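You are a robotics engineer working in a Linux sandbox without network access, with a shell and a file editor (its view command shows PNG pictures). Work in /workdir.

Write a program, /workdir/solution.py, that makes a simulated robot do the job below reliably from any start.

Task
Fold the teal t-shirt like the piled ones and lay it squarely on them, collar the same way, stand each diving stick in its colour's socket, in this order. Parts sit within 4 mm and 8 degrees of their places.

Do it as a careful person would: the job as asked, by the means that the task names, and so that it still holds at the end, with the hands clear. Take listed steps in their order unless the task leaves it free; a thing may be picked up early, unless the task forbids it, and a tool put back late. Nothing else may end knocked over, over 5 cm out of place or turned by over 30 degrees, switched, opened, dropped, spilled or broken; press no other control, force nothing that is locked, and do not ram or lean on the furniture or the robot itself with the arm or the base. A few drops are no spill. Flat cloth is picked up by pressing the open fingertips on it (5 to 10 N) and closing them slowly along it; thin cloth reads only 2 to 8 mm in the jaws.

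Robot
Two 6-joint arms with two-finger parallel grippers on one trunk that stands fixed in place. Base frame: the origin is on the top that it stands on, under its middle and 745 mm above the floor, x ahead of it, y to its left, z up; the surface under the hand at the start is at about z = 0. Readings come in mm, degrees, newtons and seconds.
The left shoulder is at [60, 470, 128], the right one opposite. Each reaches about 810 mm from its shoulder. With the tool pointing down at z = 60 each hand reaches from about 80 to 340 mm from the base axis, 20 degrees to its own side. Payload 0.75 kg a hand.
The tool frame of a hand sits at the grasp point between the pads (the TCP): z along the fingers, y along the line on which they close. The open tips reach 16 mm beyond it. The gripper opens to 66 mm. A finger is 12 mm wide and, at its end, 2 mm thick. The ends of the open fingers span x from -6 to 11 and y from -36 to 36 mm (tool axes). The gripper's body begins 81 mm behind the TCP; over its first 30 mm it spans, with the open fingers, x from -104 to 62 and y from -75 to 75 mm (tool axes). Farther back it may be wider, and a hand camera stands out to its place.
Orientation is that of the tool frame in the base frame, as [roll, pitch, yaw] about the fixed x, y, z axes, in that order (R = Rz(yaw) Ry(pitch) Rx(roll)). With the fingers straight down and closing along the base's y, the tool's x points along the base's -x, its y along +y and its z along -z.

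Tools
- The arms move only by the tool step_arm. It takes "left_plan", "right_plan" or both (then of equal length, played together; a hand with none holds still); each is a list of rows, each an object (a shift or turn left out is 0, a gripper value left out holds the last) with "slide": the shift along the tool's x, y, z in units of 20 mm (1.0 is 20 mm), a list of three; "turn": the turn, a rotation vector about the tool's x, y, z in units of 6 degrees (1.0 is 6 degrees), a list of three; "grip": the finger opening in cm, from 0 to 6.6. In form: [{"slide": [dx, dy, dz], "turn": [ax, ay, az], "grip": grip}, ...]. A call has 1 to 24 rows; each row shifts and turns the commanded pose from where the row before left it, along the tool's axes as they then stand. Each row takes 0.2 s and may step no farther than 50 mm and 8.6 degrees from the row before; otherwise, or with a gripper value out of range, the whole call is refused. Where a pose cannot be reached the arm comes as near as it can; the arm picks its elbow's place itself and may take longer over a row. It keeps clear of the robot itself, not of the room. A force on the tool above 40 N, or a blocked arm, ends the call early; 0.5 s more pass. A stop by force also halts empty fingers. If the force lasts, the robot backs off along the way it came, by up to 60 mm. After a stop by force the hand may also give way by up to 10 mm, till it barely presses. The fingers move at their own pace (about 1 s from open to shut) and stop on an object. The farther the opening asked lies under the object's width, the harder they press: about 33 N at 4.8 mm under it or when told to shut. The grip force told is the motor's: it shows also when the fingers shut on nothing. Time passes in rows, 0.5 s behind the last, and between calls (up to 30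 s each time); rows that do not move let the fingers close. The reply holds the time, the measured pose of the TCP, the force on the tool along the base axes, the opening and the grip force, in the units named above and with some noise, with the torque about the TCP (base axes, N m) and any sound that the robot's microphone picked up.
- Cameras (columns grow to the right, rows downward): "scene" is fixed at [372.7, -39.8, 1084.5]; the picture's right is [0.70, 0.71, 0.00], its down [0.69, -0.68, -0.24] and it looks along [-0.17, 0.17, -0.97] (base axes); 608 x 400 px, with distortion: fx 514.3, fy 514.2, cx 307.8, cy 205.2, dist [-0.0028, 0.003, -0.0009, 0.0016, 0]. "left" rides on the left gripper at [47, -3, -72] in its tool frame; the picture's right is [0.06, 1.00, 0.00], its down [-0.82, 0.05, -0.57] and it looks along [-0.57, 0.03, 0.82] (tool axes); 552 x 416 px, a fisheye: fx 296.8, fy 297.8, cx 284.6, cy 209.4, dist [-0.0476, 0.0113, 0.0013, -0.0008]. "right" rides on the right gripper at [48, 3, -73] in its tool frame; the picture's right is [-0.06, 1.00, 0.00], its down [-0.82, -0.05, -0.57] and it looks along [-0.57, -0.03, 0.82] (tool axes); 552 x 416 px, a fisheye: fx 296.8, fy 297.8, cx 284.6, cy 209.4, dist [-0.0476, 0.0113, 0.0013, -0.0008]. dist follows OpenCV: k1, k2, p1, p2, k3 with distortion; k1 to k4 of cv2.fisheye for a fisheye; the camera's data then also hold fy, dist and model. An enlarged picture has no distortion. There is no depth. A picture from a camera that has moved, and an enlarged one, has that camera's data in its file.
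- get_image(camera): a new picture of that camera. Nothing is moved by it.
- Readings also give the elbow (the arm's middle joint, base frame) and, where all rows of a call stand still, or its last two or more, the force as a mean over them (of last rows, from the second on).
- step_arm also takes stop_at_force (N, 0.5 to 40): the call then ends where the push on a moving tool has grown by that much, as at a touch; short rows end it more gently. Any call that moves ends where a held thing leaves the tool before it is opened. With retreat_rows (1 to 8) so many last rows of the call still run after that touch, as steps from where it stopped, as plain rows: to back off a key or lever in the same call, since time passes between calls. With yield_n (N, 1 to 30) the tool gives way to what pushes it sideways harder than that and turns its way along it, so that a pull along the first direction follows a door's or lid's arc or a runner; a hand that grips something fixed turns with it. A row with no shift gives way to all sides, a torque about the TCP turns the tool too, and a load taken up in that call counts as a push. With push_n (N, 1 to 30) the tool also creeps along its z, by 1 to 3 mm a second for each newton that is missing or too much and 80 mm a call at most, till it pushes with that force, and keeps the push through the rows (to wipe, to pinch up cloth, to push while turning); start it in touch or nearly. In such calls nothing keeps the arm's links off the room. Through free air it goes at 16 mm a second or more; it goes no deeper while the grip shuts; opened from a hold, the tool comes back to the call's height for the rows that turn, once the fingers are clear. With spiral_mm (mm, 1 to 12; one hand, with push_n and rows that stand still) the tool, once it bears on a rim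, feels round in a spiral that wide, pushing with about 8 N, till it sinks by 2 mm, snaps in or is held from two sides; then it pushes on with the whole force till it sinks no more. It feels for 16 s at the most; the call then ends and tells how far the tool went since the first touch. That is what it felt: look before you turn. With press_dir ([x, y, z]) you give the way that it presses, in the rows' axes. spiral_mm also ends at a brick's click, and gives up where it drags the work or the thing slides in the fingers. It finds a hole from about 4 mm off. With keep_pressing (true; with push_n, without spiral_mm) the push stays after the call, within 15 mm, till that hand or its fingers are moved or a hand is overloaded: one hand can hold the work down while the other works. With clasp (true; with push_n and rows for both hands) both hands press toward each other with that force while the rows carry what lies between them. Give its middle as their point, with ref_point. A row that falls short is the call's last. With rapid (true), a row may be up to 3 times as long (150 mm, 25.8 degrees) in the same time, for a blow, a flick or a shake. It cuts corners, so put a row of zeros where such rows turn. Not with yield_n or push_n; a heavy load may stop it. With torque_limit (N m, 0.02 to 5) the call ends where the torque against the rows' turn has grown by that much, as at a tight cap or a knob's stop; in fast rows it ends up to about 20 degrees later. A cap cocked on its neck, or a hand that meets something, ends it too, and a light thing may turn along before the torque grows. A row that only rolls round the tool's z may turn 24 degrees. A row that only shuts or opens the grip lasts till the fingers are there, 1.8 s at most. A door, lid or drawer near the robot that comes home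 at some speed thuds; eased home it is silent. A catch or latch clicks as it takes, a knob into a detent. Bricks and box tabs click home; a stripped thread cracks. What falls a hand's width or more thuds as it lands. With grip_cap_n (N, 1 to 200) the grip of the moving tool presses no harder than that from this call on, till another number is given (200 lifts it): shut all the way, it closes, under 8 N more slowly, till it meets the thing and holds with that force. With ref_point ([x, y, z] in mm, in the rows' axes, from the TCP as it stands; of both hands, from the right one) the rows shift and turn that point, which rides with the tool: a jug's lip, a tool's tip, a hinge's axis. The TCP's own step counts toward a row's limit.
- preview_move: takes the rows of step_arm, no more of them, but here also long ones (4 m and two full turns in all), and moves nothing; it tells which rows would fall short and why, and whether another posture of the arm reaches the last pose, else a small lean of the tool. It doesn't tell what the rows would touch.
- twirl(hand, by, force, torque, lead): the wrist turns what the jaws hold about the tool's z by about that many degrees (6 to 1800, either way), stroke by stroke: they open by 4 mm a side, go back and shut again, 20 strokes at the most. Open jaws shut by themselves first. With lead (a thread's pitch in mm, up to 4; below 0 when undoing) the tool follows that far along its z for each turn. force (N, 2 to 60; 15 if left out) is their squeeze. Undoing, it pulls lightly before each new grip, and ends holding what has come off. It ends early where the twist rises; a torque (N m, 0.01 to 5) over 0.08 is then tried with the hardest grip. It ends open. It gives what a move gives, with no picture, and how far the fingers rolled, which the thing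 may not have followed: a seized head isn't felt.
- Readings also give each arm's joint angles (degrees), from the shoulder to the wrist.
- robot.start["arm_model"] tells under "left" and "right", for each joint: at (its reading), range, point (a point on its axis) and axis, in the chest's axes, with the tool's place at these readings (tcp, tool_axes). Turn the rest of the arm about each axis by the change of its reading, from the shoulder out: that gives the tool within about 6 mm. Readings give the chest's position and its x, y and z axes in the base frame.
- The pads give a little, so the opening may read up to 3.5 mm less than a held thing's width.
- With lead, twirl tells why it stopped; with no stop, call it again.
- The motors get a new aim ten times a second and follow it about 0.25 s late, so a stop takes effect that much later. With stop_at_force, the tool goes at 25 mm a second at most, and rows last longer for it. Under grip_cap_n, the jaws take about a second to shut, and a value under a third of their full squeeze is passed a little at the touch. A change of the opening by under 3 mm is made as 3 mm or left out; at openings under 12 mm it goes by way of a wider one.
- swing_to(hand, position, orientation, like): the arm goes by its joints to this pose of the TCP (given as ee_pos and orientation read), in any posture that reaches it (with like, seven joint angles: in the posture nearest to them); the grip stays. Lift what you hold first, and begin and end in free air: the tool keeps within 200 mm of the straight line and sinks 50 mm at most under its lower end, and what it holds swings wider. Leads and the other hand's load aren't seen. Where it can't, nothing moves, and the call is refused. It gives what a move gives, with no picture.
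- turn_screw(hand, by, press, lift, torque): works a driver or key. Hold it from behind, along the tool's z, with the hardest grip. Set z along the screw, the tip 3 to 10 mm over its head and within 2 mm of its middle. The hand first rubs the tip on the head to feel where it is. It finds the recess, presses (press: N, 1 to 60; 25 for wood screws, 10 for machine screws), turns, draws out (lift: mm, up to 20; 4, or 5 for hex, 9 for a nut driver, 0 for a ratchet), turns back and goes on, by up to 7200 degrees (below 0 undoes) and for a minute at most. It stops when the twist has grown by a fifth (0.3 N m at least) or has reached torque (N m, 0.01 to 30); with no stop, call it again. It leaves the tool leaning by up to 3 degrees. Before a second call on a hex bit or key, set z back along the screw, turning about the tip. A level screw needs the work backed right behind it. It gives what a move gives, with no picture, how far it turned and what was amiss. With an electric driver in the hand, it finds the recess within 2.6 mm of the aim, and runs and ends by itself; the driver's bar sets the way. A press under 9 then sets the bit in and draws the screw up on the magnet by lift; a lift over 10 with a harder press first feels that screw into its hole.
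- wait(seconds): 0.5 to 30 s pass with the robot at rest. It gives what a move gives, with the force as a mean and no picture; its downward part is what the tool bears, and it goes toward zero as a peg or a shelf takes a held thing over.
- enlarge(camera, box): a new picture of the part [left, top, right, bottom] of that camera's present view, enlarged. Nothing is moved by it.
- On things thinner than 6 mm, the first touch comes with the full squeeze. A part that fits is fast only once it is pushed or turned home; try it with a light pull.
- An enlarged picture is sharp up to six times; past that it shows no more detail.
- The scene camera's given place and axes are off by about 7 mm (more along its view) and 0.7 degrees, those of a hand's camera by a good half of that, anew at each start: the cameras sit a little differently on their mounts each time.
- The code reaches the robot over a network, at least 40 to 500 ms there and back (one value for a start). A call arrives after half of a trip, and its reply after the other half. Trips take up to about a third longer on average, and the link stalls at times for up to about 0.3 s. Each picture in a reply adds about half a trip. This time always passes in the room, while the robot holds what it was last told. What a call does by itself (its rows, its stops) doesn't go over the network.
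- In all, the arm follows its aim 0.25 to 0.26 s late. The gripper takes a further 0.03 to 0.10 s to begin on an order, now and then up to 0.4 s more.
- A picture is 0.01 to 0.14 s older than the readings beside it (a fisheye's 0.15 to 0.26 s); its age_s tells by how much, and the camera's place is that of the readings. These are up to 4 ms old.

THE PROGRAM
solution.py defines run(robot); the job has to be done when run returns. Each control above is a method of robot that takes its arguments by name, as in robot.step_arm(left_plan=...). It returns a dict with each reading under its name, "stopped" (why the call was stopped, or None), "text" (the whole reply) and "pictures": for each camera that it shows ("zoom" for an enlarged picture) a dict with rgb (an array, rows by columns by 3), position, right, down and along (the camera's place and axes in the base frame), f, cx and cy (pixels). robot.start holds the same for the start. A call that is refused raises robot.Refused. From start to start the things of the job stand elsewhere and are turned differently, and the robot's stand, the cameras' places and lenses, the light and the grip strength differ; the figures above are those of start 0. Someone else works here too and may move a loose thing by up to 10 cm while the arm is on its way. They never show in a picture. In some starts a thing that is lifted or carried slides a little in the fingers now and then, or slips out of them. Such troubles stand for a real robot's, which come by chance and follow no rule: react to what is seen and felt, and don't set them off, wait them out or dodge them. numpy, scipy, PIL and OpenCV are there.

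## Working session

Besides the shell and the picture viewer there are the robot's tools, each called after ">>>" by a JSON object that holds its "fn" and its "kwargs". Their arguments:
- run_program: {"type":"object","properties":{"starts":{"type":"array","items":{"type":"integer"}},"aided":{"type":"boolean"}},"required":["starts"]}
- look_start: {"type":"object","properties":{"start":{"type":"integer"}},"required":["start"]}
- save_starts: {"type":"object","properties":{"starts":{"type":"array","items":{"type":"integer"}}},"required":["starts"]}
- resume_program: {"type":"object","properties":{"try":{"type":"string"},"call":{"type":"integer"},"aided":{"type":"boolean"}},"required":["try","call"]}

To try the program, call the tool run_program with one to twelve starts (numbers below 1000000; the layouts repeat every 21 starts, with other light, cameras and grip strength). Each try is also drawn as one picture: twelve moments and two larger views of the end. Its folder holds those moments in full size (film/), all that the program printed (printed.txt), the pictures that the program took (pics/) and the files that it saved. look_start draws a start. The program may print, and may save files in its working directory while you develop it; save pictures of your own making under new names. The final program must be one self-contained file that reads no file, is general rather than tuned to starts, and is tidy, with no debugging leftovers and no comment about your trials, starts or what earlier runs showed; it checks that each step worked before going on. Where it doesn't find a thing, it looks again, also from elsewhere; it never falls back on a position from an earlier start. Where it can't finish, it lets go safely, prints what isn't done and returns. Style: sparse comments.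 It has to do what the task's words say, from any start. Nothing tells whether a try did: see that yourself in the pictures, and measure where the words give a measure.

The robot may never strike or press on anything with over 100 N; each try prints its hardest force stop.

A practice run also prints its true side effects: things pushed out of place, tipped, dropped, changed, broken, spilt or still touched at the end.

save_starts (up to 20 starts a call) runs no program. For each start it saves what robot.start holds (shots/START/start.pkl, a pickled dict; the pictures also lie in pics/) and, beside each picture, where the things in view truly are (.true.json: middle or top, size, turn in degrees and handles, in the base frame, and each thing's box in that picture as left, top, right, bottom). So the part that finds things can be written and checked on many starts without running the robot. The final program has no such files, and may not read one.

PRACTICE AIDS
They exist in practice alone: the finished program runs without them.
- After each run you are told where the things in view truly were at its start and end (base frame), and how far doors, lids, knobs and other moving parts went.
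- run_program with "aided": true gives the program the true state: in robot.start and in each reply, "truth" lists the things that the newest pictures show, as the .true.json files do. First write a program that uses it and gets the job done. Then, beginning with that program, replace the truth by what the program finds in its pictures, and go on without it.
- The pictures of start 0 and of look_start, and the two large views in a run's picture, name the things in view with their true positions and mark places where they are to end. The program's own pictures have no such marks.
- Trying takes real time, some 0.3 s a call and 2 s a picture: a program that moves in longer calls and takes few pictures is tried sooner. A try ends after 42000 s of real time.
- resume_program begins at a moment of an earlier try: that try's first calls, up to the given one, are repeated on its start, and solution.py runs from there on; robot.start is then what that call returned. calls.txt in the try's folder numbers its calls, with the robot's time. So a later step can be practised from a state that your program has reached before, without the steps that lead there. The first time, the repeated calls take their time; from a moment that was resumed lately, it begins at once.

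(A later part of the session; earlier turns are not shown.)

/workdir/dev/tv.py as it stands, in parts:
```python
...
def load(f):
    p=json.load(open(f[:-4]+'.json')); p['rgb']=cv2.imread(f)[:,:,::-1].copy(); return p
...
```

```bash
cd /workdir/dev; cat src/c_sight.py; ls t_*.py; ls /workdir/runs | awk -F_ '{print $1}' | uniq -c; ls /workdir/runs/024_start220 | head -20; ls /workdir/runs/026_start257 | head
```

```text
# ---------------------------------------------------------------- seeing the shirts

DESK = Grid((-100, -780), (660, 460), 2.0)
PILE_LENGTH, PILE_WIDTH, PILE_TOP = 229.0, 189.0, 42.0
NECKLINE = (0, 20, 35, 49, 60, 150), (0, 2, 8, 17, 8, -36)
NECK_DEPTH, NECK_POINT = 17.0, 49.0


def mosaic(views, grid, z):
    """Top view pieced together from the steepest sight of each spot, and where there is one."""
    rgb, best = np.zeros((*grid.shape, 3), np.float32), np.full(grid.shape, 0.55)
    for view in views:
        part, seen = view.top(grid, z)
        eye = view.pose()[0]
        steep = seen * (eye[2] - z) / np.hypot(norm(grid.xy - eye[:2], axis=2), eye[2] - z)
        better = steep > best
        rgb[better], best[better] = part[better], steep[better]
    return rgb, best > 0.55


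def even(outline, step=2.0):
    """A closed outline, smoothed, counter-clockwise and with evenly spaced points."""
    ring = sum(np.roll(outline, i, 0) for i in (-1, 0, 1)) / 3
    if cv2.contourArea(ring.astype(np.float32), oriented=True) < 0:
        ring = ring[::-1]
    ring = np.vstack([ring, ring[:1]])
    run = np.r_[0, np.cumsum(norm(np.diff(ring, axis=0), axis=1))]
    return np.column_stack([np.interp(np.arange(0, run[-1], step), run, ring[:, i]) for i in (0, 1)])


class Blob:
    """A thing's outline in a top view."""

    def __init__(self, outline, rgb, seen):
        self.rgb, self.seen, self.mask, self.outline = rgb, seen, DESK.fill(outline), even(outline)
        self.middle, self.area = DESK.xy[self.mask].mean(0), self.mask.sum() * DESK.step ** 2
        inside = cv2.erode(seen.astype(np.uint8), DESK.disc(10)) > 0
        self.cut = outline[~inside[tuple(DESK.pixels(outline).T[::-1])]]
        inner, outer = (cv2.distanceTransform(m.astype(np.uint8), cv2.DIST_L2, 5) for m in (self.mask, ~self.mask))
        self.depths = (inner - outer) * DESK.step

    def depth(self, p):
        return self.depths[tuple(DESK.pixels(p)[::-1])]

    def farthest(self, way, among=None):
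        points = self.outline if among is None else self.outline[among]
        reach = points @ way
        middle = np.median(points[reach > reach.max() - 4], 0)
        return points[np.argmin(norm(points - middle, axis=1))]

    def inset(self, p, depth):
        """The place nearest to p that lies that far inside the outline."""
        places = DESK.xy[self.depths >= min(depth, self.depths.max())]
        distances = norm(places - p, axis=1)
        return places[distances < distances.min() + 1].mean(0)

    def corners(self, bluntest=0.41, size=60):
        """Outline indices of the convex corners, with the share of a disc that each one fills."""
        disc = DESK.disc(size).astype(np.float32)
        cover = cv2.filter2D(self.mask.astype(np.float32), -1, disc / disc.sum())
        share = cover[tuple(DESK.pixels(self.outline).T[::-1])]
        share = sum(np.roll(share, i) for i in range(-2, 3)) / 5 + np.linspace(0, 1e-4, len(share))
        least = np.min([np.roll(share, i) for i in range(-17, 18) if i], 0)
        return [(i, share[i]) for i in np.flatnonzero((share < least) & (share < bluntest))]

    def stretch(self, i, j):
        """The outline from index i on to index j."""
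        return np.roll(self.outline, -i, 0)[:(j - i) % len(self.outline) + 1]


def survey(rig, hand, spots, select, z, others=(), views=()):
    """Pictures from above until the thing that select() picks is seen whole; None if it is nowhere."""
    views, spots, others, blob = [v for v in views if v is not None], list(spots), list(others), None
    for _ in range(10):
        views += [v for v in (look_at(rig, hand, at(spot, np.min(z)), 400) for spot in spots) if v is not None]
        blob = select(views, *mosaic(views, DESK, z))
        if blob is not None and len(blob.cut) > 2 and len(views) < 7:
            spots = [blob.cut[np.argmin(norm(blob.cut - blob.cut.mean(0), axis=1))] + [7 * len(views), 0]]
        elif blob is None and others:
            spots = [others.pop(0)]
        else:
            break
    if blob is not None:
        blob.views, blob.height = views, z
        pickle.dump((np.clip(blob.rgb, 0, 255).astype(np.uint8), blob.outline, rig.truth.get('teal t-shirt'), np.min(z)), open(f's{rig.calls:03d}.pkl', 'wb'))  #D
        rig.log('survey', hand, len(views), 'area', round(blob.area), 'cut', len(blob.cut))  #D
    return blob


def pick_shirt(views, rgb, seen):
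    mask = tidy(coloured(rgb, "teal") & seen, DESK, 6, 10)
    blobs = [Blob(o, rgb, seen) for o in DESK.outlines(mask)[:4] if len(o) > 100]
    dark = [b for b in blobs if np.median(rgb[b.mask].max(1)) < 190 and b.middle[0] < 580 and b.area > 2500]
    return dark[0] if dark else None


def revised(shirt, view, z):
    """The shirt's outline brought up to date with a close view of a part of it."""
    rgb, seen = view.top(DESK, z)
    eye, teal = view.pose()[0], coloured(rgb, "teal")
    seen &= (norm(DESK.xy - eye[:2], axis=2) < 2.2 * (eye[2] - z)) & (teal | (rgb.max(2) > 70))
    outlines = DESK.outlines(tidy(np.where(seen, teal, shirt.mask), DESK, 6, 10))
    return Blob(outlines[0], rgb, seen) if outlines else shirt


def find_peak(shirt):
    """The corner to lift a heap by: a sharp one that stands apart from the others, as the neck's points do."""
    corners = [(shirt.outline[i], share) for i, share in shirt.corners()]

    def merit(corner):
        apart = min([norm(p - corner[0]) for p, _ in corners if p is not corner[0]] + [130])
        return apart / 1200 + norm(corner[0] - shirt.middle) / 1500 - corner[1]

    find_peak.merits = sorted(round(merit(c), 3) for c in corners)[::-1]  #D
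    return max(corners, key=merit)[0] if corners else shirt.farthest(vec(1, -1))


def find_hem(shirt, near, slack):
    """The hem's left and right corner: the ends of a long straight edge.

    The frame near tells, within slack, where the right corner is and which way the shirt runs from there.
    """
    best, hem = np.inf, None
    for (i, first), (j, second) in itertools.permutations(shirt.corners(), 2):
        edge = shirt.stretch(i, j)
        chord = edge[-1] - edge[0]
        bend = np.abs((edge - edge[0]) @ left_of(unit(chord))).max()
        skew, off = abs(wrap(heading(chord) + 90 - near.angle)), norm(edge[-1] - near.origin)
        if 205 < norm(chord) < 328 and bend < 45 and skew < 14 + slack / 4 and off < slack and shirt.area > 55000:
            cost = off / 60 + (first + second) * 6 + bend / 30 + skew / 40 + abs(norm(chord) - 295) / 40
            if cost < best:
                best, hem = cost, (edge[0], edge[-1])
    return hem


def find_collar(shirt, span, limit, near=None, radius=0.0, turn=0.0):
    """Frame between the neck's two points, facing out of the shirt; None if the outline has no such shape.

    The neckline and the shoulders are matched as far as span to either side, anywhere or close to the frame near.
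    """
    w = np.r_[2:62:4, 66:span:8]
    shape = np.tile(np.interp(w, *NECKLINE), 2) + 1j * np.r_[w, -w]
    ring = shirt.outline @ (1, 1j)
    outward = np.angle((np.roll(ring, -25) - np.roll(ring, 25)) / 1j, deg=True)
    i, twist, out = np.mgrid[:len(ring), -12:13:2, -3:4:3].reshape(3, -1)
    angles = outward[i] + twist
    ways = np.exp(1j * np.radians(angles))
    middles = ring[i] + ways * out
    allowed = np.ones(len(i), bool) if near is None else (
        (abs(middles + ways * NECK_DEPTH - complex(*near.origin)) < radius) & (abs(wrap(angles - near.angle)) < turn))
    points = (middles[allowed, None] + ways[allowed, None] * shape - complex(*DESK.low)) / DESK.step
    costs = np.minimum(np.abs(map_coordinates(shirt.depths, [points.real, points.imag], order=1, cval=8)), 8).mean(1)
    find_collar.best = costs.min(initial=np.inf)  #D
    if costs.min(initial=np.inf) > limit:
        return None
    best = np.flatnonzero(allowed)[costs.argmin()]
    origin = middles[best] + ways[best] * NECK_DEPTH
    return Frame((origin.real, origin.imag), angles[best])


def sun_print(rgb, seen):
    return tidy(coloured(rgb, "yellow") & seen, DESK, 30, 1)


def face_up(shirt):
    return (coloured(shirt.rgb, "yellow") & (shirt.depths > 12)).sum() * DESK.step ** 2 > 1500


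def creases(shirt, sun, frame):
    """Area of the narrow shadows on a folded shirt's top, apart from its collar and its print."""
    plain = (shirt.depths > 8) & (frame.local(DESK.xy)[..., 0] > 65) & (cv2.dilate(sun.astype(np.uint8), DESK.disc(14)) == 0)
    green = cv2.GaussianBlur(shirt.rgb[..., 1], (0, 0), 1.0)
    shade = (cv2.morphologyEx(green, cv2.MORPH_CLOSE, DESK.disc(22)) - green)[plain]
    return (shade > 0.2 * np.median(green[plain])).sum() * DESK.step ** 2


def pick_pile(views, rgb, seen):
    """The pale blob round a yellow print."""
    _, saturation, value = cv2.cvtColor(rgb, cv2.COLOR_RGB2HSV).transpose(2, 0, 1)
    for sun in DESK.outlines(sun_print(rgb, seen))[:3]:
        middle, _, length, width, _ = measure(sun)
        radius = norm(DESK.xy - middle, axis=2)
        about = seen & (radius > 55) & (radius < 110) & ~coloured(rgb, "teal")
        if not 45 < width < length + 1 < 100 or about.sum() < 3000:
            continue
        white, wood = np.percentile(saturation[about], 25), np.median(saturation[seen & (radius > 150)])
        pale = seen & (saturation < (white + wood) / 2) & (value > 0.55 * np.median(value[about]))
        mask = tidy(tidy((pale & (radius < 215)) | (radius < 46), DESK, 4, 16), DESK, 30, 1)
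        for outline in DESK.outlines(mask):
            if white < wood - 0.1 and DESK.fill(outline)[radius < 3].all():
                blob = Blob(outline, rgb, seen)
                blob.print = middle
                return blob
    return None


def squared(outline, angle):
    """Frame at the middle of the near edge of the rectangle that fits an outline, and its length and width."""
    def sides(a):
        s, w = Frame((0, 0), a).local(outline).T
        return np.percentile(s, [6, 90]), np.percentile(w, [10, 90]), s, w

    def misfit(a):
        (near, far), (right, left), s, w = sides(a)
        return np.minimum(np.abs([s - near, s - far, w - right, w - left]).min(0), 8).mean()

    angle = min(angle + np.arange(-30, 30, 0.5), key=misfit)
    (near, far), (right, left), _, _ = sides(angle)
    return Frame(Frame((0, 0), angle).place(near, (right + left) / 2), angle), far - near, left - right


def find_pile(rig, spot=vec(220, 80)):
    """The pile's frame: it starts in the middle of the collar edge and runs toward the fold."""
    for _ in range(4):
        blob = survey(rig, "left", [spot], pick_pile, PILE_TOP - 10, [(220, -60), (200, 220), (350, 80), (250, -220)])
        if blob is None:
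            break
        frame, length, width = squared(blob.outline, heading(blob.print - blob.middle))
        rig.log('pile', frame.place(length / 2, 0), frame.angle, length, width, rig.truth.get('folded white t-shirt'))  #D
        if norm(blob.middle - spot) < 70 and abs(length - PILE_LENGTH) < 40 and abs(width - PILE_WIDTH) < 30:
            return Frame(frame.place(length + 5 - PILE_LENGTH, 0), frame.angle)
        spot = blob.middle + (0, 0 if norm(blob.middle - spot) > 30 else 45)
    raise Trouble("the pile was not found")


def table_edge(views):
    """How far ahead the table ends; a guess on the safe side if that does not show."""
    strip, total, count = Grid((420, -620), (660, 460), 2.0), 0, 0
    for view in views:
        (rgb, seen), eye = view.top(strip, 0), view.pose()[0]
        seen &= norm(strip.xy - eye[:2], axis=2) < 1.5 * eye[2]
        shade, pairs = np.log(rgb + 10), seen[4:] & seen[:-4]
        total += norm((np.clip(shade[4:] - shade[:-4], -0.25, 0.25) * pairs[..., None]).sum(1), axis=1)
        count += pairs.sum(1)
    steps = total / np.maximum(count, 150)
    return strip.xy[steps.argmax() + 2, 0, 0] if steps.max() > 0.15 else 520.0
t_att.py
t_cal.py
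t_chk.py
t_chk2.py
t_col.py
t_col2.py
t_fetch.py
t_flat.py
t_foot.py
t_hand.py
t_hem.py
t_judge.py
t_lane.py
t_per.py
t_pile.py
t_pile2.py
t_plan.py
t_rd.py
t_scoop.py
t_seat.py
t_sk.py
t_sp.py
t_stick.py
t_sun.py
t_sw.py
t_tail.py
t_tail2.py
t_tpl.py
t_tpl2.py
t_tpl3.py
t_tr.py
t_x.py
      1 004
      1 005
      3 006
      9 007
      5 008
      6 009
      4 010
      6 011
     12 012
     12 013
      2 014
     12 015
     12 016
      8 017
     12 018
      1 019
      1 020
     12 021
     12 022
     12 023
     12 024
     12 025
     12 026
calls.txt
film.png
log.txt
printed.txt
s036.pkl
s038.pkl
s043.pkl
s055.pkl
s075.pkl
s088.pkl
s113.pkl
s133.pkl
s155.pkl
s166.pkl
s179.pkl
s193.pkl
s206.pkl
s209.pkl
s238.pkl
solution.py
```

```bash
cd /workdir/dev; ls -la /tmp/*.py 2>/dev/null | head -40; ls -lat | head -20; ls -la ../runs/026_start257 ../runs/025_start244 | head -20; cat fake3.py; cat ed.py
```

```text
-rw-r--r-- 1 agent agent   972 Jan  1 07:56 /tmp/d.py
-rw-r--r-- 1 agent agent   752 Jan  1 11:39 /tmp/e1.py
-rw-r--r-- 1 agent agent  5717 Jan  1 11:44 /tmp/e2.py
-rw-r--r-- 1 agent agent   602 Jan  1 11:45 /tmp/e3.py
-rw-r--r-- 1 agent agent   317 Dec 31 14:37 /tmp/e4.py
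-rw-r--r-- 1 agent agent  8422 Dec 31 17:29 /tmp/e5.py
-rw-r--r-- 1 agent agent 84254 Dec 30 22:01 /tmp/sol_probe.py
-rw-r--r-- 1 agent agent   673 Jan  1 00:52 /tmp/t1.py
-rw-r--r-- 1 agent agent   274 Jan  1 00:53 /tmp/t2.py
-rw-r--r-- 1 agent agent  1419 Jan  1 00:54 /tmp/t3.py
-rw-r--r-- 1 agent agent   909 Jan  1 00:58 /tmp/t4.py
-rw-r--r-- 1 agent agent   439 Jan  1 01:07 /tmp/t5.py
total 14896
drwxr-xr-x  2 agent agent    4096 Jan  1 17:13 src_026
drwxr-xr-x 14 agent agent    4096 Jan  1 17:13 .
drwxr-xr-x  2 agent agent    4096 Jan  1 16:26 src
drwxr-xr-x  7 agent agent    4096 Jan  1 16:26 ..
drwxr-xr-x  2 agent agent    4096 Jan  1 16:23 src_024
drwxr-xr-x  2 agent agent    4096 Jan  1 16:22 src_023
drwxr-xr-x  2 agent agent    4096 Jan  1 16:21 src_022
drwxr-xr-x  2 agent agent    4096 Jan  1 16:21 src_021
drwxr-xr-x  2 agent agent    4096 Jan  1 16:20 src_018
drwxr-xr-x  2 agent agent    4096 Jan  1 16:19 src_016
drwxr-xr-x  2 agent agent    4096 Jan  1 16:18 src_015
drwxr-xr-x  2 agent agent    4096 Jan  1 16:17 src_013
drwxr-xr-x  2 agent agent    4096 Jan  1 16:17 src_012
drwxr-xr-x  2 agent agent    4096 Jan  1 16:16 __pycache__
-rw-r--r--  1 agent agent  103232 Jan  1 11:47 sol.py
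-rw-r--r--  1 agent agent    2895 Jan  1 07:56 fake3.py
-rw-r--r--  1 agent agent     779 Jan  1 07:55 t_sw.py
-rw-r--r--  1 agent agent    1662 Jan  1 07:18 t_rd.py
-rw-r--r--  1 agent agent    1377 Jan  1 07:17 t_sp.py
../runs/025_start244:
total 16
drwxr-xr-x   2 agent agent 12288 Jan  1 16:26 .
drwxr-xr-x 181 agent agent  4096 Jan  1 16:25 ..

../runs/026_start257:
total 8
drwxr-xr-x   2 agent agent 4096 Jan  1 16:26 .
drwxr-xr-x 181 agent agent 4096 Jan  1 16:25 ..
"""fake3.py K.. : dry run of the whole job with a staged polygon for the cloth"""
import sys,os,inspect; sys.path.insert(0,'/workdir/dev')
import sol; from sol import *
from fake2 import Fake
def go(k):
    d=f'/tmp/fake_start{k}'; os.system(f'rm -rf {d}'); os.makedirs(d); os.chdir(d); f=Fake(k); f.start['truth']=[]
    t=f.T['teal t-shirt']; c=vec(t['centre'][:2]); F=Frame(c,heading(vec(t['neck'][:2])-c))
    f.poly=F.places([(135,0),(60,80),(-60,100),(-120,60),(-120,-30),(-60,-80),(70,-70)]); f.cloth=lambda s:s.poly; f.folds=0
    sym=lambda h:h+[(s,-w) for s,w in h[::-1]]; neck=[(401,60),(410,49),(402,35),(395,20),(393,0.1)]
    def release(self,hands,opening,*a):
        st={x.function:x.frame for x in inspect.stack()}; job=st['run'].f_locals['shirt']
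        if 'draw_out' in st: f.done=False; f.folds=0
        if 'draw_out' in st and hands==['left']: f.poly=Frame(job.rig.tips('left'),job.left.toward(job.rig.tips('left'))+180).places([(15,0),(-90,60),(-200,100),(-260,60),(-260,-30),(-200,-80),(-80,-50)])
        elif 'draw_out' in st: f.poly=job.bed.places([(15,0),(-200,65),(-410,75),(-440,-10),(-280,-55),(-275,-105),(-45,-50)])
        elif "lay_by_diagonal" in st: f.poly=job.slant.places([(-22,0),(425,0),(440,170),(360,220),(330,160),(95,259)])
        elif "fetch" in st: L=st["fetch"].f_locals; i=np.argmin(norm(f.poly-L["hem"][0],axis=1)); f.poly[i]=L["to"]+L["outward"]*12; f.poly[0]=f.poly[i]+unit(f.poly[0]-f.poly[i])*min(298,norm(f.poly[0]-f.poly[i]))
        elif 'lay_by_hem' in st: f.poly=Frame(job.lane.place(18,0),job.lane.angle).places(sym([(-18,150),(230,150),(221,192),(320,230),(357,150)]+neck))
        elif 'fold_in' in st:
            f.folds+=1; hem=f.folds>=2; sl=f.folds>=4
            if f.folds%2==0: f.poly=Frame(job.lane.place(18,0),job.lane.angle).places(sym([(-18,72 if hem else 150)]+([(387,88)] if sl else [(230,150),(221,192),(320,230),(357,150)])+neck))
        elif 'draw_nearer' in st: L=st['draw_nearer'].f_locals; f.poly=L['moved'].places(L['body'].local(f.poly))
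        elif 'fold_half' in st: b=st['fold_half'].f_locals['body']; f.poly=Frame(b.place(18,0),b.angle).places(sym([(190,88),(387,88)]+neck))
        elif 'lay_on_pile' in st: f.poly=job.pile.places([(414-s,w) for s,w in sym([(188,92),(387,88)]+neck)]); f.done=True; f.sun=job.pile.place(150,0)
        old(self,hands,opening,*a)
    Hands.release=release; sol.face_up=lambda s:getattr(f,'done',False); StickJob.still_there=lambda *a:True
    gi=f.get_image; f.get_image=lambda camera:{'pictures':gi(camera)['pictures']}
    if 'sticks' not in sys.argv: StickJob.run=lambda s:None
    else: ShirtJob.run=lambda s:None; f.cloth=None; ShirtJob.look=lambda s,x=None:type('B',(),{'views':[]})
    sol.run(f); print(k,'end',f.c['t'],getattr(f,'done',0),flush=True)
old=Hands.release
if __name__=='__main__':
    for k in [int(a) for a in sys.argv[1:] if a.isdigit()]: go(k)
def sub(f,a,b):
    s=open('/workdir/dev/src/'+f).read(); assert s.count(a)==1,(f,a,s.count(a)); open('/workdir/dev/src/'+f,'w').write(s.replace(a,b))
def cut(f,a,b,new):
    s=open('/workdir/dev/src/'+f).read(); i=s.index(a); j=s.index(b,i) if b else len(s); open('/workdir/dev/src/'+f,'w').write(s[:i]+new+s[j:])
A,B,C,D,E,F,Z='a_core.py b_marks.py c_sight.py d_cloth.py e_shirt.py f_sticks.py z_main.py'.split()
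```

```bash
cd /workdir/dev; cat t_tr.py; cat top.py; cat vt.py; grep -n "TRANSFER" -A32 ../runs/024_start220/log.txt | cut -c1-330 | head -60
```

```text
import sys,glob,re,ast; sys.path.insert(0,'/workdir/dev')
from sol import *
def L_(s): return [ast.literal_eval(x) for x in re.findall(r'\[-?[\d.]+(?:, -?[\d.]+)+\]',s)]
for run in sys.argv[1:]:
  for d in sorted(glob.glob(f'/workdir/runs/{run}_start*')):
    L=open(d+'/log.txt').read().splitlines(); cur=None; var=''
    for l in L:
        m=re.search(r'\] pile (\[.*?\]) (\S+) (\S+)',l)
        if m: pile=Frame(ast.literal_eval(m[1]),float(m[2]))
        if '] ATTEMPT' in l: var=' '.join(re.findall(r': (-?\d+)',l)); first=True
        if '] TRANSFER' in l and first: cur={'size':l.split('size')[1].split()[:2],'w':[]}; first=False
        if cur is None: continue
        if ']   grips' in l: cur['g']=L_(l); cur['c']=np.argmin(cur['g'][-1])
        if '] carried' in l: cur['w'].append(re.findall(r' w([\d.]+)',l))
        if '] UPSET' in l: cur=None
        if '] RESULT' in l: cur['res']=L_(l)[:2]
        if 'TRUE' in l and 'res' in cur:
            t=ast.literal_eval(l[l.index('{'):l.index('}')+1]); w=ast.literal_eval(l[l.index('}')+2:]); P=Frame(w['centre'],pile.angle)
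            c=P.local(vec(t['own_corners'])).round().astype(int)
            print(d[14:].replace('_start','/'),var,'| table',*cur['size'],'| w',np.round(cur['g'][1]).astype(int).tolist(),cur['c'],cur['w'][0],'| res',np.round(cur['res'][0]).astype(int).tolist(),np.round(cur['res'][1]).astype(int).tolist(),'hem',c[:2].tolist(),[int(q[2]) for q in t['own_corners'][:2]],'neck',P.local(t['neck']).round().astype(int).tolist()); cur=None
"""top.py OUT RUN[:starts].. : every judged result in the pile's frame, with measures"""
import sys,glob,re,pickle,ast; sys.path.insert(0,'/workdir/dev')
from sol import *
def results(run):
    for d in sorted(glob.glob(f'/workdir/runs/{run}_start*')):
        L=open(d+'/log.txt').read().splitlines(); n=0
        for l in L:
            m=re.search(r'\] pile (\[.*?\]) (\S+) (\S+)',l)
            if m: c,a,ln=vec(ast.literal_eval(m[1])),float(m[2]),float(m[3]); pile=Frame(c+bearing(a)*(ln/2+5-PILE_LENGTH),a)
            if '] survey' in l: f=f'{d}/s{int(l[1:].split()[0]):03d}.pkl'
            if '] RESULT' in l:
                rgb,o,t,z=pickle.load(open(f,'rb')); n+=1
                yield d.split('start')[-1]+'abcdefgh'[n-1],pile,Blob(o,rgb.astype(np.float32),np.ones(DESK.shape,bool)),t
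def picture(pile,b,text):
    g=np.stack(np.meshgrid(np.arange(-35,265,1.),np.arange(-150,150,1.),indexing='ij'),-1)
    px=((pile.origin+g@pile.axes-DESK.low)/2).astype(np.float32)
    im=cv2.remap(b.rgb,px[...,::-1].copy(),None,cv2.INTER_CUBIC).clip(0,255).astype(np.uint8)[...,::-1].copy()
    cv2.rectangle(im,(150-94,35),(150+94,35+229),(0,0,255),1)
    for i,s in enumerate(text): cv2.putText(im,s,(2,13+i*270//max(1,len(text)-1)),0,0.5,(0,0,255) if i==0 else (0,0,0),2 if i==0 else 1)
    return im
if __name__=='__main__':
    ims=[]
    for run in sys.argv[2:]:
        for k,pile,b,t in results(run): ims.append(picture(pile,b,[k]))
    ims+=[ims[0]*0]*(-len(ims)%6)
    cv2.imwrite(sys.argv[1],np.vstack([np.hstack(ims[i:i+6]) for i in range(0,len(ims),6)]))
"""vt.py OUT COLS W files.pkl : tile raw views"""
import sys,pickle,cv2,numpy as np,os
def tile(ims,cols,W):
    ims=[cv2.resize(i,(W,int(i.shape[0]*W/i.shape[1])),interpolation=cv2.INTER_AREA if i.shape[1]>W else cv2.INTER_CUBIC) for i in ims]
    H=max(i.shape[0] for i in ims); ims=[np.pad(i,((0,H-i.shape[0]),(0,0),(0,0))) for i in ims]
    while len(ims)%cols: ims.append(np.zeros_like(ims[0]))
    return np.vstack([np.hstack(ims[i:i+cols]) for i in range(0,len(ims),cols)])
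if __name__=='__main__':
    ims=[]
    for f in sys.argv[4:]:
        im=pickle.load(open(f,'rb'))[0]['rgb'][...,::-1].copy(); cv2.putText(im,'/'.join(f.split('/')[-2:])[:-4],(3,14),0,.55,(0,0,255),1); ims.append(im)
    cv2.imwrite(sys.argv[1],tile(ims,int(sys.argv[2]),int(sys.argv[3])))
162:[210 t=344.4 r=6822] TRANSFER size 245.1 217.1 angle -8.2
163-[210 t=344.4 r=6823]   plan left cost 178.7 far 714 dips [54, 46, 41, 35, 28, 19, 30, 44, 50, 56, 62, 56, 56, 62, 62, 62, 62, 56, 46] trail 34
164-[210 t=344.4 r=6823]   plan right cost 30.3 far 411 dips [55, 62, 70, 70, 55, 55, 55, 50, 50, 50, 50, 50, 50, 50, 50, 50, 62, 49, 49] trail 32
165-[210 t=344.4 r=6824]   plan left cost 178.8 far 714 dips [54, 46, 41, 35, 28, 19, 30, 44, 50, 56, 62, 56, 56, 62, 62, 62, 62, 56, 46] trail 34
166-[210 t=344.4 r=6824]   plan right cost 30.2 far 411 dips [55, 62, 70, 70, 55, 55, 55, 50, 50, 50, 50, 50, 50, 50, 50, 50, 62, 49, 49] trail 32
167-[210 t=344.4 r=6825]   plan left cost 176.0 far 714 dips [54, 46, 41, 35, 28, 19, 30, 44, 50, 56, 62, 62, 70, 70, 70, 62, 62, 56, 46] trail 34
168-[210 t=344.4 r=6825]   plan right cost 30.2 far 411 dips [55, 62, 70, 70, 55, 55, 55, 50, 50, 50, 50, 50, 50, 50, 50, 50, 62, 49, 49] trail 32
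169-[210 t=344.4 r=6825]   grips [-219.9, -177.2] [63.2, -55.0] free [213.9, 171.2] costs [209.0, 234.1, 256.2]
170-[210 t=344.4 r=6825]   plan left cost 178.7 far 714 dips [54, 46, 41, 35, 28, 19, 30, 44, 50, 56, 62, 56, 56, 62, 62, 62, 62, 56, 46] trail 34
171-[210 t=344.4 r=6826]   plan right cost 30.3 far 411 dips [55, 62, 70, 70, 55, 55, 55, 50, 50, 50, 50, 50, 50, 50, 50, 50, 62, 49, 49] trail 32
172-[212 t=350.2 r=6842]   hover right [32.4, 33.6, 49.3] edge off 2.0 shift [-0.4, 0.0]
173-[214 t=353.3 r=6850]   hover left [-3.8, 50.8, -51.8] edge off -5.6 shift [2.3, -12.7]
174-[215 t=354.4 r=6863]    want left [363.3, -189.7, 17.2] at [357.3, -193.4, 28.4]
175-[216 t=357.2 r=6956] shut l:[363, -196, 15] F[4, -13, 7] w8.2 g19.1 
176-[216 t=357.2 r=6956]    want right [426.4, -284.0, 17.1] at [425.8, -285.3, 14.9]
177-[217 t=359.7 r=7061] shut r:[432, -281, 6] F[-4, -3, 12] w9.0 g21.2 
178-[219 t=367.4 r=7361] carried l:[102, -68, 227] F[4, -18, 3] w7.6 g17.7 r:[142, -175, 196] F[1, 1, 4] w7.6 g19.9 
179-[220 t=368.1 r=7388]    goal [94.2, -66.3, 240.9] [145.4, -172.8, 198.2] off [5.7, -1.1, 0.1] [-3.9, -2.5, -2.6]
180-[221 t=371.7 r=7553] carried l:[297, 34, 73] F[-9, 6, 1] w7.6 g18.4 r:[322, -88, 66] F[-13, -9, -1] w7.6 g20.1 
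181-[222 t=372.5 r=7599]    goal [309.5, 37.2, 66.0] [322.2, -87.8, 66.0] off [-2.8, -3.6, 1.4] [-1.0, 0.0, -0.9]
182-[223 t=378.1 r=7790]    nudged right [399.9, -82.0, 160.8] [399.9, -82.0, 160.8] 12.0
183-[238 t=398.1 r=7886] survey left 6 area 42080 cut 0
184-[239 t=400.0 r=7890] RESULT size [234.3, 226.8] overhang far,left,near,right [21.5, 66.1, 3.9, -17.4] angle -11.0 shape l,w,fill,collar,turn,sun,crease [24.2, 171.7, 115.6, 192.2, 31.6, 140.0, 96.9] place [508.4, 78.9, 137.5] 4.0988708
185-[239 t=400.0 r=7890]    TRUE {'name': 'teal t-shirt', 'centre': [247.0, -29.0, 52.0], 'corners': [[105.0, -27.0, 31.0], [170.0, -149.0, 42.0], [351.0, -108.0, 65.0], [333.0, 60.0, 69.0]], 'top_z': 80.0, 'own_corners': [[150.0, -72.0, 44.0], [181.0, 51.0, 8.0], [164.0, 1.0, 50.0], [217.0, -28.0, 46.0]], 'lies_open': 0.29, 'ne
186-[241 t=403.0 r=7899] oblique
187-[243 t=405.3 r=7907] oblique
188-[244 t=407.4 r=7912] TROUBLE the t-shirt does not lie neatly on the pile
189-[248 t=413.6 r=7928] plan pink [8, 11, 11, 7, 6, 5, 10]
190-[251 t=420.4 r=7944] over l:[423, 174, 20] F[16, -17, -2] w35.6 g0.1 
191-[252 t=420.4 r=7946]   there pink [0.0, 0.0]
192-[257 t=428.4 r=7968] plan pink [7, 14, 15, 12, 19, 17, 15, 12]
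193-[260 t=433.5 r=7980] over l:[392, 294, 16] F[-6, 0, -1] w35.6 g0.0 
194-[261 t=433.5 r=7982]   there pink [100.0, 0.0]
```

```bash
cd /workdir/dev; cat fake2.py | head -60; ls ../shots/3 ../shots/3/pics; python - <<'E'
import json,glob
for f in sorted(glob.glob('/workdir/shots/3/pics/*scene*.true.json')): 
    d=json.load(open(f)); print(type(d)); 
    for t in (d if isinstance(d,list) else d['things']): print(t)
E
grep -h "\] lane" ../runs/02[34]_start*/log.txt | cut -c1-120 | head -30
```

```text
"""kinematic dry run with a crude renderer (sticks, sockets, pile, optional cloth polygon)"""
import sys,os,pickle,json,importlib; sys.path.insert(0,'/workdir/dev')
import sol; from sol import *
from scipy.spatial.transform import Rotation as Rot
SOCK={'purple':(-50,-25),'green':(-50,25),'pink':(0,-25),'yellow':(0,25),'blue':(50,-25),'red':(50,25)}
RGB={'pink':(200,100,145),'red':(150,35,30),'yellow':(200,160,30),'green':(50,115,60),'blue':(45,70,140),'purple':(95,55,135),'teal':(45,100,110)}
class Fake:
    class Refused(Exception): pass
    def __init__(s,k):
        s.start=pickle.load(open(f'/workdir/shots/{k%21}/start.pkl','rb')); s.c=dict(s.start); s.arms={h:Arm(h,s.start) for h in('left','right')}
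        s.T={t['name']:t for c in('scene','left','right') for t in json.load(open(f'/workdir/shots/{k%21}/pics/000_{c}.true.json'))['things']}
        s.start['truth']=list(s.T.values()); s.cloth=None; s.rel={}; s.held=0
        for h in s.arms:
            p=s.start['pictures'][h]; P,R=s.pose(h); s.rel[h]=(R.T@(vec(p['position'])-P),R.T@np.column_stack([p[k] for k in('right','down','along')]))
    def pose(s,h): return vec(s.c[h+'_ee_pos']),Rot.from_euler('xyz',s.c[h+'_orientation'],degrees=True).as_matrix()
    def step_arm(s,**k):
        c=s.c=dict(s.c); c['stopped']=None
        for h,arm in s.arms.items():
            rows=k.get(h+'_plan')
            if not rows: continue
            assert len(rows)<=24
            p,R=s.pose(h); q=np.delete(c[h+'_joint angles'],2); m=3 if k.get('rapid') else 1
            for r in rows:
                d=vec(r.get('slide',[0,0,0]))*20; w=vec(r.get('turn',[0,0,0]))*6
                assert norm(d)<=50*m and norm(w)<=8.6*m,(d,w)
                p=p+R@d; R=R@turned(w); e=arm.inverse((p,R),q)
                if e is None: print('  no ik',h,p.round())
                else:
                    if np.abs(e-q).max()>45: print('  jump',h,q.round(),e.round())
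                    q=e
                low=min((p+R@vec(x,y,z))[2] for x,y,z in[(-104,75,-81),(-104,-75,-81),(62,75,-81),(62,-75,-81),(0,0,16)])
                if low<-1: print('  low',h,p.round(),round(low))
                if 'grip' in r and r['grip']>1 and c[h+'_width']<4 and (h=='right'): s.releases=getattr(s,'releases',0)+1
                if 'grip' in r: c[h+'_width']=max(3 if s.cloth is not None else 16,r['grip']*10)
            if 'push_n' in k: p=p-UP*(42 if 'spiral_mm' in k else max(0,min(40,(p+R[:,2]*16)[2]-3)))
            c[h+'_ee_pos']=p.tolist(); c[h+'_orientation']=Rot.from_matrix(R).as_euler('xyz',degrees=True).tolist(); c[h+'_joint angles']=np.insert(q,2,0).tolist(); n=len(rows)
        (p0,R0),(p1,R1)=s.pose('left'),s.pose('right'); box=vec([(x,y,z) for x in(-104,-20,62) for y in(-75,0,75) for z in(-81,-111)]+[(0,0,16)])
        gap=clearance((p0,R0),p1+box@R1.T,20)
        if gap<15: print('  hands near',round(gap),p0.round(),p1.round())
        c['text']=''; c['t']=round(c['t']+.7+.2*n,1); return c
    def swing_to(s,hand,position,orientation,like):
        c=s.c=dict(s.c); c[hand+'_ee_pos']=position; c[hand+'_orientation']=orientation; c[hand+'_joint angles']=like; print('  swing'); return c
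    def wait(s,seconds): return s.c
    def get_image(s,camera):
        p=dict(s.start['pictures'][camera]); P,R=s.pose(camera); p['position']=P+R@s.rel[camera][0]; F=R@s.rel[camera][1]
        for i,k in enumerate(('right','down','along')): p[k]=F[:,i]
        im=np.zeros((416,552,3),np.uint8); im[:]=(155,125,90); p['rgb']=im; v=View(p,s.arms[camera],np.zeros(6),(P,R)); a=np.radians(np.arange(0,360,30))
        def solid(X,col,hull=True):
            u=v.pixels(X,v.given); u=cv2.convexHull(u.astype(np.float32)) if hull else u; cv2.fillPoly(im,[(u*16).astype(np.int32)],col,cv2.LINE_AA,4)
        dense=lambda Q:np.vstack([np.linspace(x,y,8) for x,y in zip(Q,np.roll(Q,-1,0))])
        solid(dense(vec([[565,-900,0],[565,900,0],[1500,900,0],[1500,-900,0]])),(250,225,200),False)
        t=s.T['folded white t-shirt']; u=at(bearing(t['yaw']-90),0); n=vec(-u[1],u[0],0); C=at(t['centre'],42)
        solid(dense(vec([C+u*x+n*y for x,y in[(-90,-94),(-114,-45),(-100,0),(-114,45),(-90,94),(114,94),(114,-94)]])),(160,158,155),False); solid([C+u*45+vec(np.cos(x),np.sin(x),0)*42 for x in a],(190,148,55))
        if s.cloth is not None: solid(dense(vec([at(x,56 if getattr(s,'done',0) else 4) for x in s.cloth(s)])),RGB['teal'],False)
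        if getattr(s,'done',0): solid([at(s.sun,57)+vec(np.cos(x),np.sin(x),0)*40 for x in a],(190,148,55))
        S=vec(s.T['diving stick stand']['centre'])
        for c in SOCK:
            C=vec(s.T[c+' diving stick']['centre']); solid(np.vstack([C+[0,e,0]+np.outer(np.cos(a),[9,0,0])+np.outer(np.sin(a),[0,0,8]) for e in(-60,60)]),RGB[c])
            ring=lambda r,z:np.column_stack([S[0]+SOCK[c][0]+r*np.cos(a),S[1]+SOCK[c][1]+r*np.sin(a),0*a+z])
            solid(np.vstack([ring(15,8),ring(15,36)]),RGB[c]); solid(ring(10,36),(15,15,15))
../shots/3:
pics
start.pkl

../shots/3/pics:
000_left.json
000_left.png
000_left.true.json
000_right.json
000_right.png
000_right.true.json
000_scene.json
000_scene.png
000_scene.true.json
<class 'dict'>
{'name': 'teal t-shirt', 'centre': [328.0, -341.0, 26.0], 'corners': [[209.0, -278.0, 7.0], [323.0, -456.0, 8.0], [445.0, -347.0, 5.0], [369.0, -249.0, 31.0]], 'top_z': 73.0, 'own_corners': [[309.0, -339.0, 1.0], [357.0, -386.0, 1.0], [387.0, -416.0, 5.0], [245.0, -287.0, 1.0]], 'lies_open': 0.24, 'neck': [358.0, -452.0, 1.0], 'box': [119, 266, 222, 388]}
{'name': 'red diving stick', 'centre': [411.0, 279.0, 8.0], 'size': [16.0, 19.0, 120.0], 'yaw': -27.0, 'tilt': 90, 'foot_top_z': [0.0, 16.0], 'box': [445, 285, 501, 309]}
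{'name': 'yellow diving stick', 'centre': [471.0, 65.0, 8.0], 'size': [16.0, 19.0, 120.0], 'yaw': 140.0, 'tilt': 90, 'foot_top_z': [0.0, 16.0], 'box': [357, 334, 413, 368]}
{'name': 'green diving stick', 'centre': [375.0, 121.0, 8.0], 'size': [16.0, 19.0, 120.0], 'yaw': -15.0, 'tilt': 90, 'foot_top_z': [0.0, 16.0], 'box': [369, 288, 425, 309]}
{'name': 'blue diving stick', 'centre': [468.0, 267.0, 8.0], 'size': [16.0, 19.0, 120.0], 'yaw': 17.0, 'tilt': 90, 'foot_top_z': [0.0, 16.0], 'box': [450, 310, 505, 341]}
{'name': 'pink diving stick', 'centre': [369.0, 260.0, 8.0], 'size': [16.0, 19.0, 120.0], 'yaw': 32.0, 'tilt': 90, 'foot_top_z': [0.0, 16.0], 'box': [430, 269, 486, 292]}
{'name': 'purple diving stick', 'centre': [383.0, -14.0, 8.0], 'size': [16.0, 19.0, 120.0], 'yaw': -175.0, 'tilt': 90, 'foot_top_z': [0.0, 16.0], 'box': [310, 299, 363, 336]}
{'name': 'folded white t-shirt', 'centre': [212.0, 83.0, 31.0], 'size': [189.0, 229.0, 21.0], 'yaw': 94.0, 'tilt': 0, 'foot_top_z': [21.0, 42.0], 'box': [331, 178, 414, 284]}
{'name': 'diving stick stand', 'centre': [245.0, 285.0, 18.0], 'size': [150.0, 100.0, 36.0], 'yaw': -180.0, 'tilt': 0, 'foot_top_z': [0.0, 36.0], 'box': [418, 191, 481, 262]}
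{'name': 'folded orange t-shirt', 'centre': [210.0, 89.0, 10.0], 'size': [189.0, 229.0, 21.0], 'yaw': 92.0, 'tilt': 0, 'foot_top_z': [-2.0, 22.0], 'box': [350, 187, 414, 286]}
[47 t=73.9 r=213] lane [100.0, -160.0] 0.0 edge 562.0 [214, 161, 183, 67, 52, 57, 172, 89, 110, 79, 30, 35]
[43 t=73.2 r=177] lane [170.0, -350.0] 21.0 edge 560.0 [20, 3, -9, 8, 3, -9, 39, -28, 23, 36, 127, 56]
[43 t=74.3 r=178] lane [110.0, -200.0] 0.0 edge 504.0 [173, 82, 105, 29, -18, -11, 104, 34, -25, 54, 58, 45]
[41 t=73.7 r=211] lane [160.0, -270.0] 24.0 edge 574.0 [137, 129, 71, 98, 55, 20, 58, 63, 54, 52, 65, 40]
[45 t=72.9 r=201] lane [170.0, -340.0] 21.0 edge 564.0 [30, 12, 1, 16, 11, -5, 43, -9, 30, 40, 119, 56]
[43 t=71.5 r=175] lane [170.0, -350.0] 21.0 edge 566.0 [20, 3, -9, 8, 2, -3, 45, -10, 16, 21, 127, 56]
[45 t=83.5 r=230] lane [170.0, -320.0] 18.0 edge 564.0 [50, 19, -18, 12, 12, -9, 49, -24, -2, 47, 102, 63]
[45 t=77.9 r=224] lane [110.0, -170.0] 0.0 edge 562.0 [202, 109, 172, 53, 39, 47, 162, 41, 66, 70, 33, 45]
[45 t=79.4 r=221] lane [110.0, -170.0] 0.0 edge 564.0 [240, 147, 172, 53, 39, 49, 164, 43, 102, 52, 33, 45]
[45 t=79.7 r=226] lane [170.0, -320.0] 18.0 edge 564.0 [50, 19, 20, 12, 12, -9, 49, 9, 2, 47, 102, 63]
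[46 t=96.4 r=263] lane [90.0, -160.0] 0.0 edge 504.0 [215, 165, 184, 73, 47, 9, 124, 100, 142, 91, 36, 25]
[45 t=77.3 r=185] lane [160.0, -310.0] 24.0 edge 564.0 [60, 55, 32, 67, 23, 10, 48, 26, 28, 37, 99, 40]
[43 t=71.5 r=295] lane [160.0, -310.0] 21.0 edge 562.0 [61, 43, 32, 47, 13, 3, 51, 43, 16, 45, 99, 46]
[43 t=76.3 r=301] lane [170.0, -350.0] 18.0 edge 562.0 [21, -9, -9, -12, -4, -11, 47, -22, 39, 44, 126, 63]
[43 t=74.5 r=310] lane [110.0, -200.0] 0.0 edge 508.0 [173, 82, 104, 29, -18, -7, 108, 33, -19, 50, 58, 45]
[43 t=70.5 r=296] lane [110.0, -170.0] 0.0 edge 560.0 [202, 109, 134, 53, 38, 45, 160, 36, 62, 54, 33, 45]
[43 t=75.4 r=314] lane [130.0, -190.0] 0.0 edge 566.0 [180, 83, 112, 25, 18, 31, 146, 21, 35, 44, 38, 65]
[43 t=86.9 r=327] lane [170.0, -340.0] 21.0 edge 564.0 [30, 12, 1, 16, 11, -5, 43, -14, 26, 39, 119, 56]
[43 t=66.2 r=268] lane [170.0, -340.0] 21.0 edge 572.0 [30, 12, 1, 16, 11, 3, 51, -18, 7, 18, 119, 56]
[45 t=68.3 r=279] lane [150.0, -250.0] 21.0 edge 576.0 [160, 140, 93, 100, 42, 27, 75, 70, 49, 58, 53, 36]
[43 t=71.4 r=299] lane [170.0, -320.0] 18.0 edge 564.0 [50, 19, -18, 12, 12, -9, 49, -25, -2, 47, 102, 63]
[45 t=70.9 r=284] lane [120.0, -180.0] 0.0 edge 568.0 [229, 96, 161, 39, 27, 43, 158, 25, 36, 38, 36, 55]
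[46 t=74.9 r=319] lane [90.0, -160.0] 0.0 edge 508.0 [215, 165, 184, 73, 47, 13, 128, 100, 145, 90, 36, 25]
[46 t=71.1 r=301] lane [90.0, -160.0] 0.0 edge 528.0 [253, 165, 184, 73, 47, 33, 148, 139, 208, 95, 36, 25]
```

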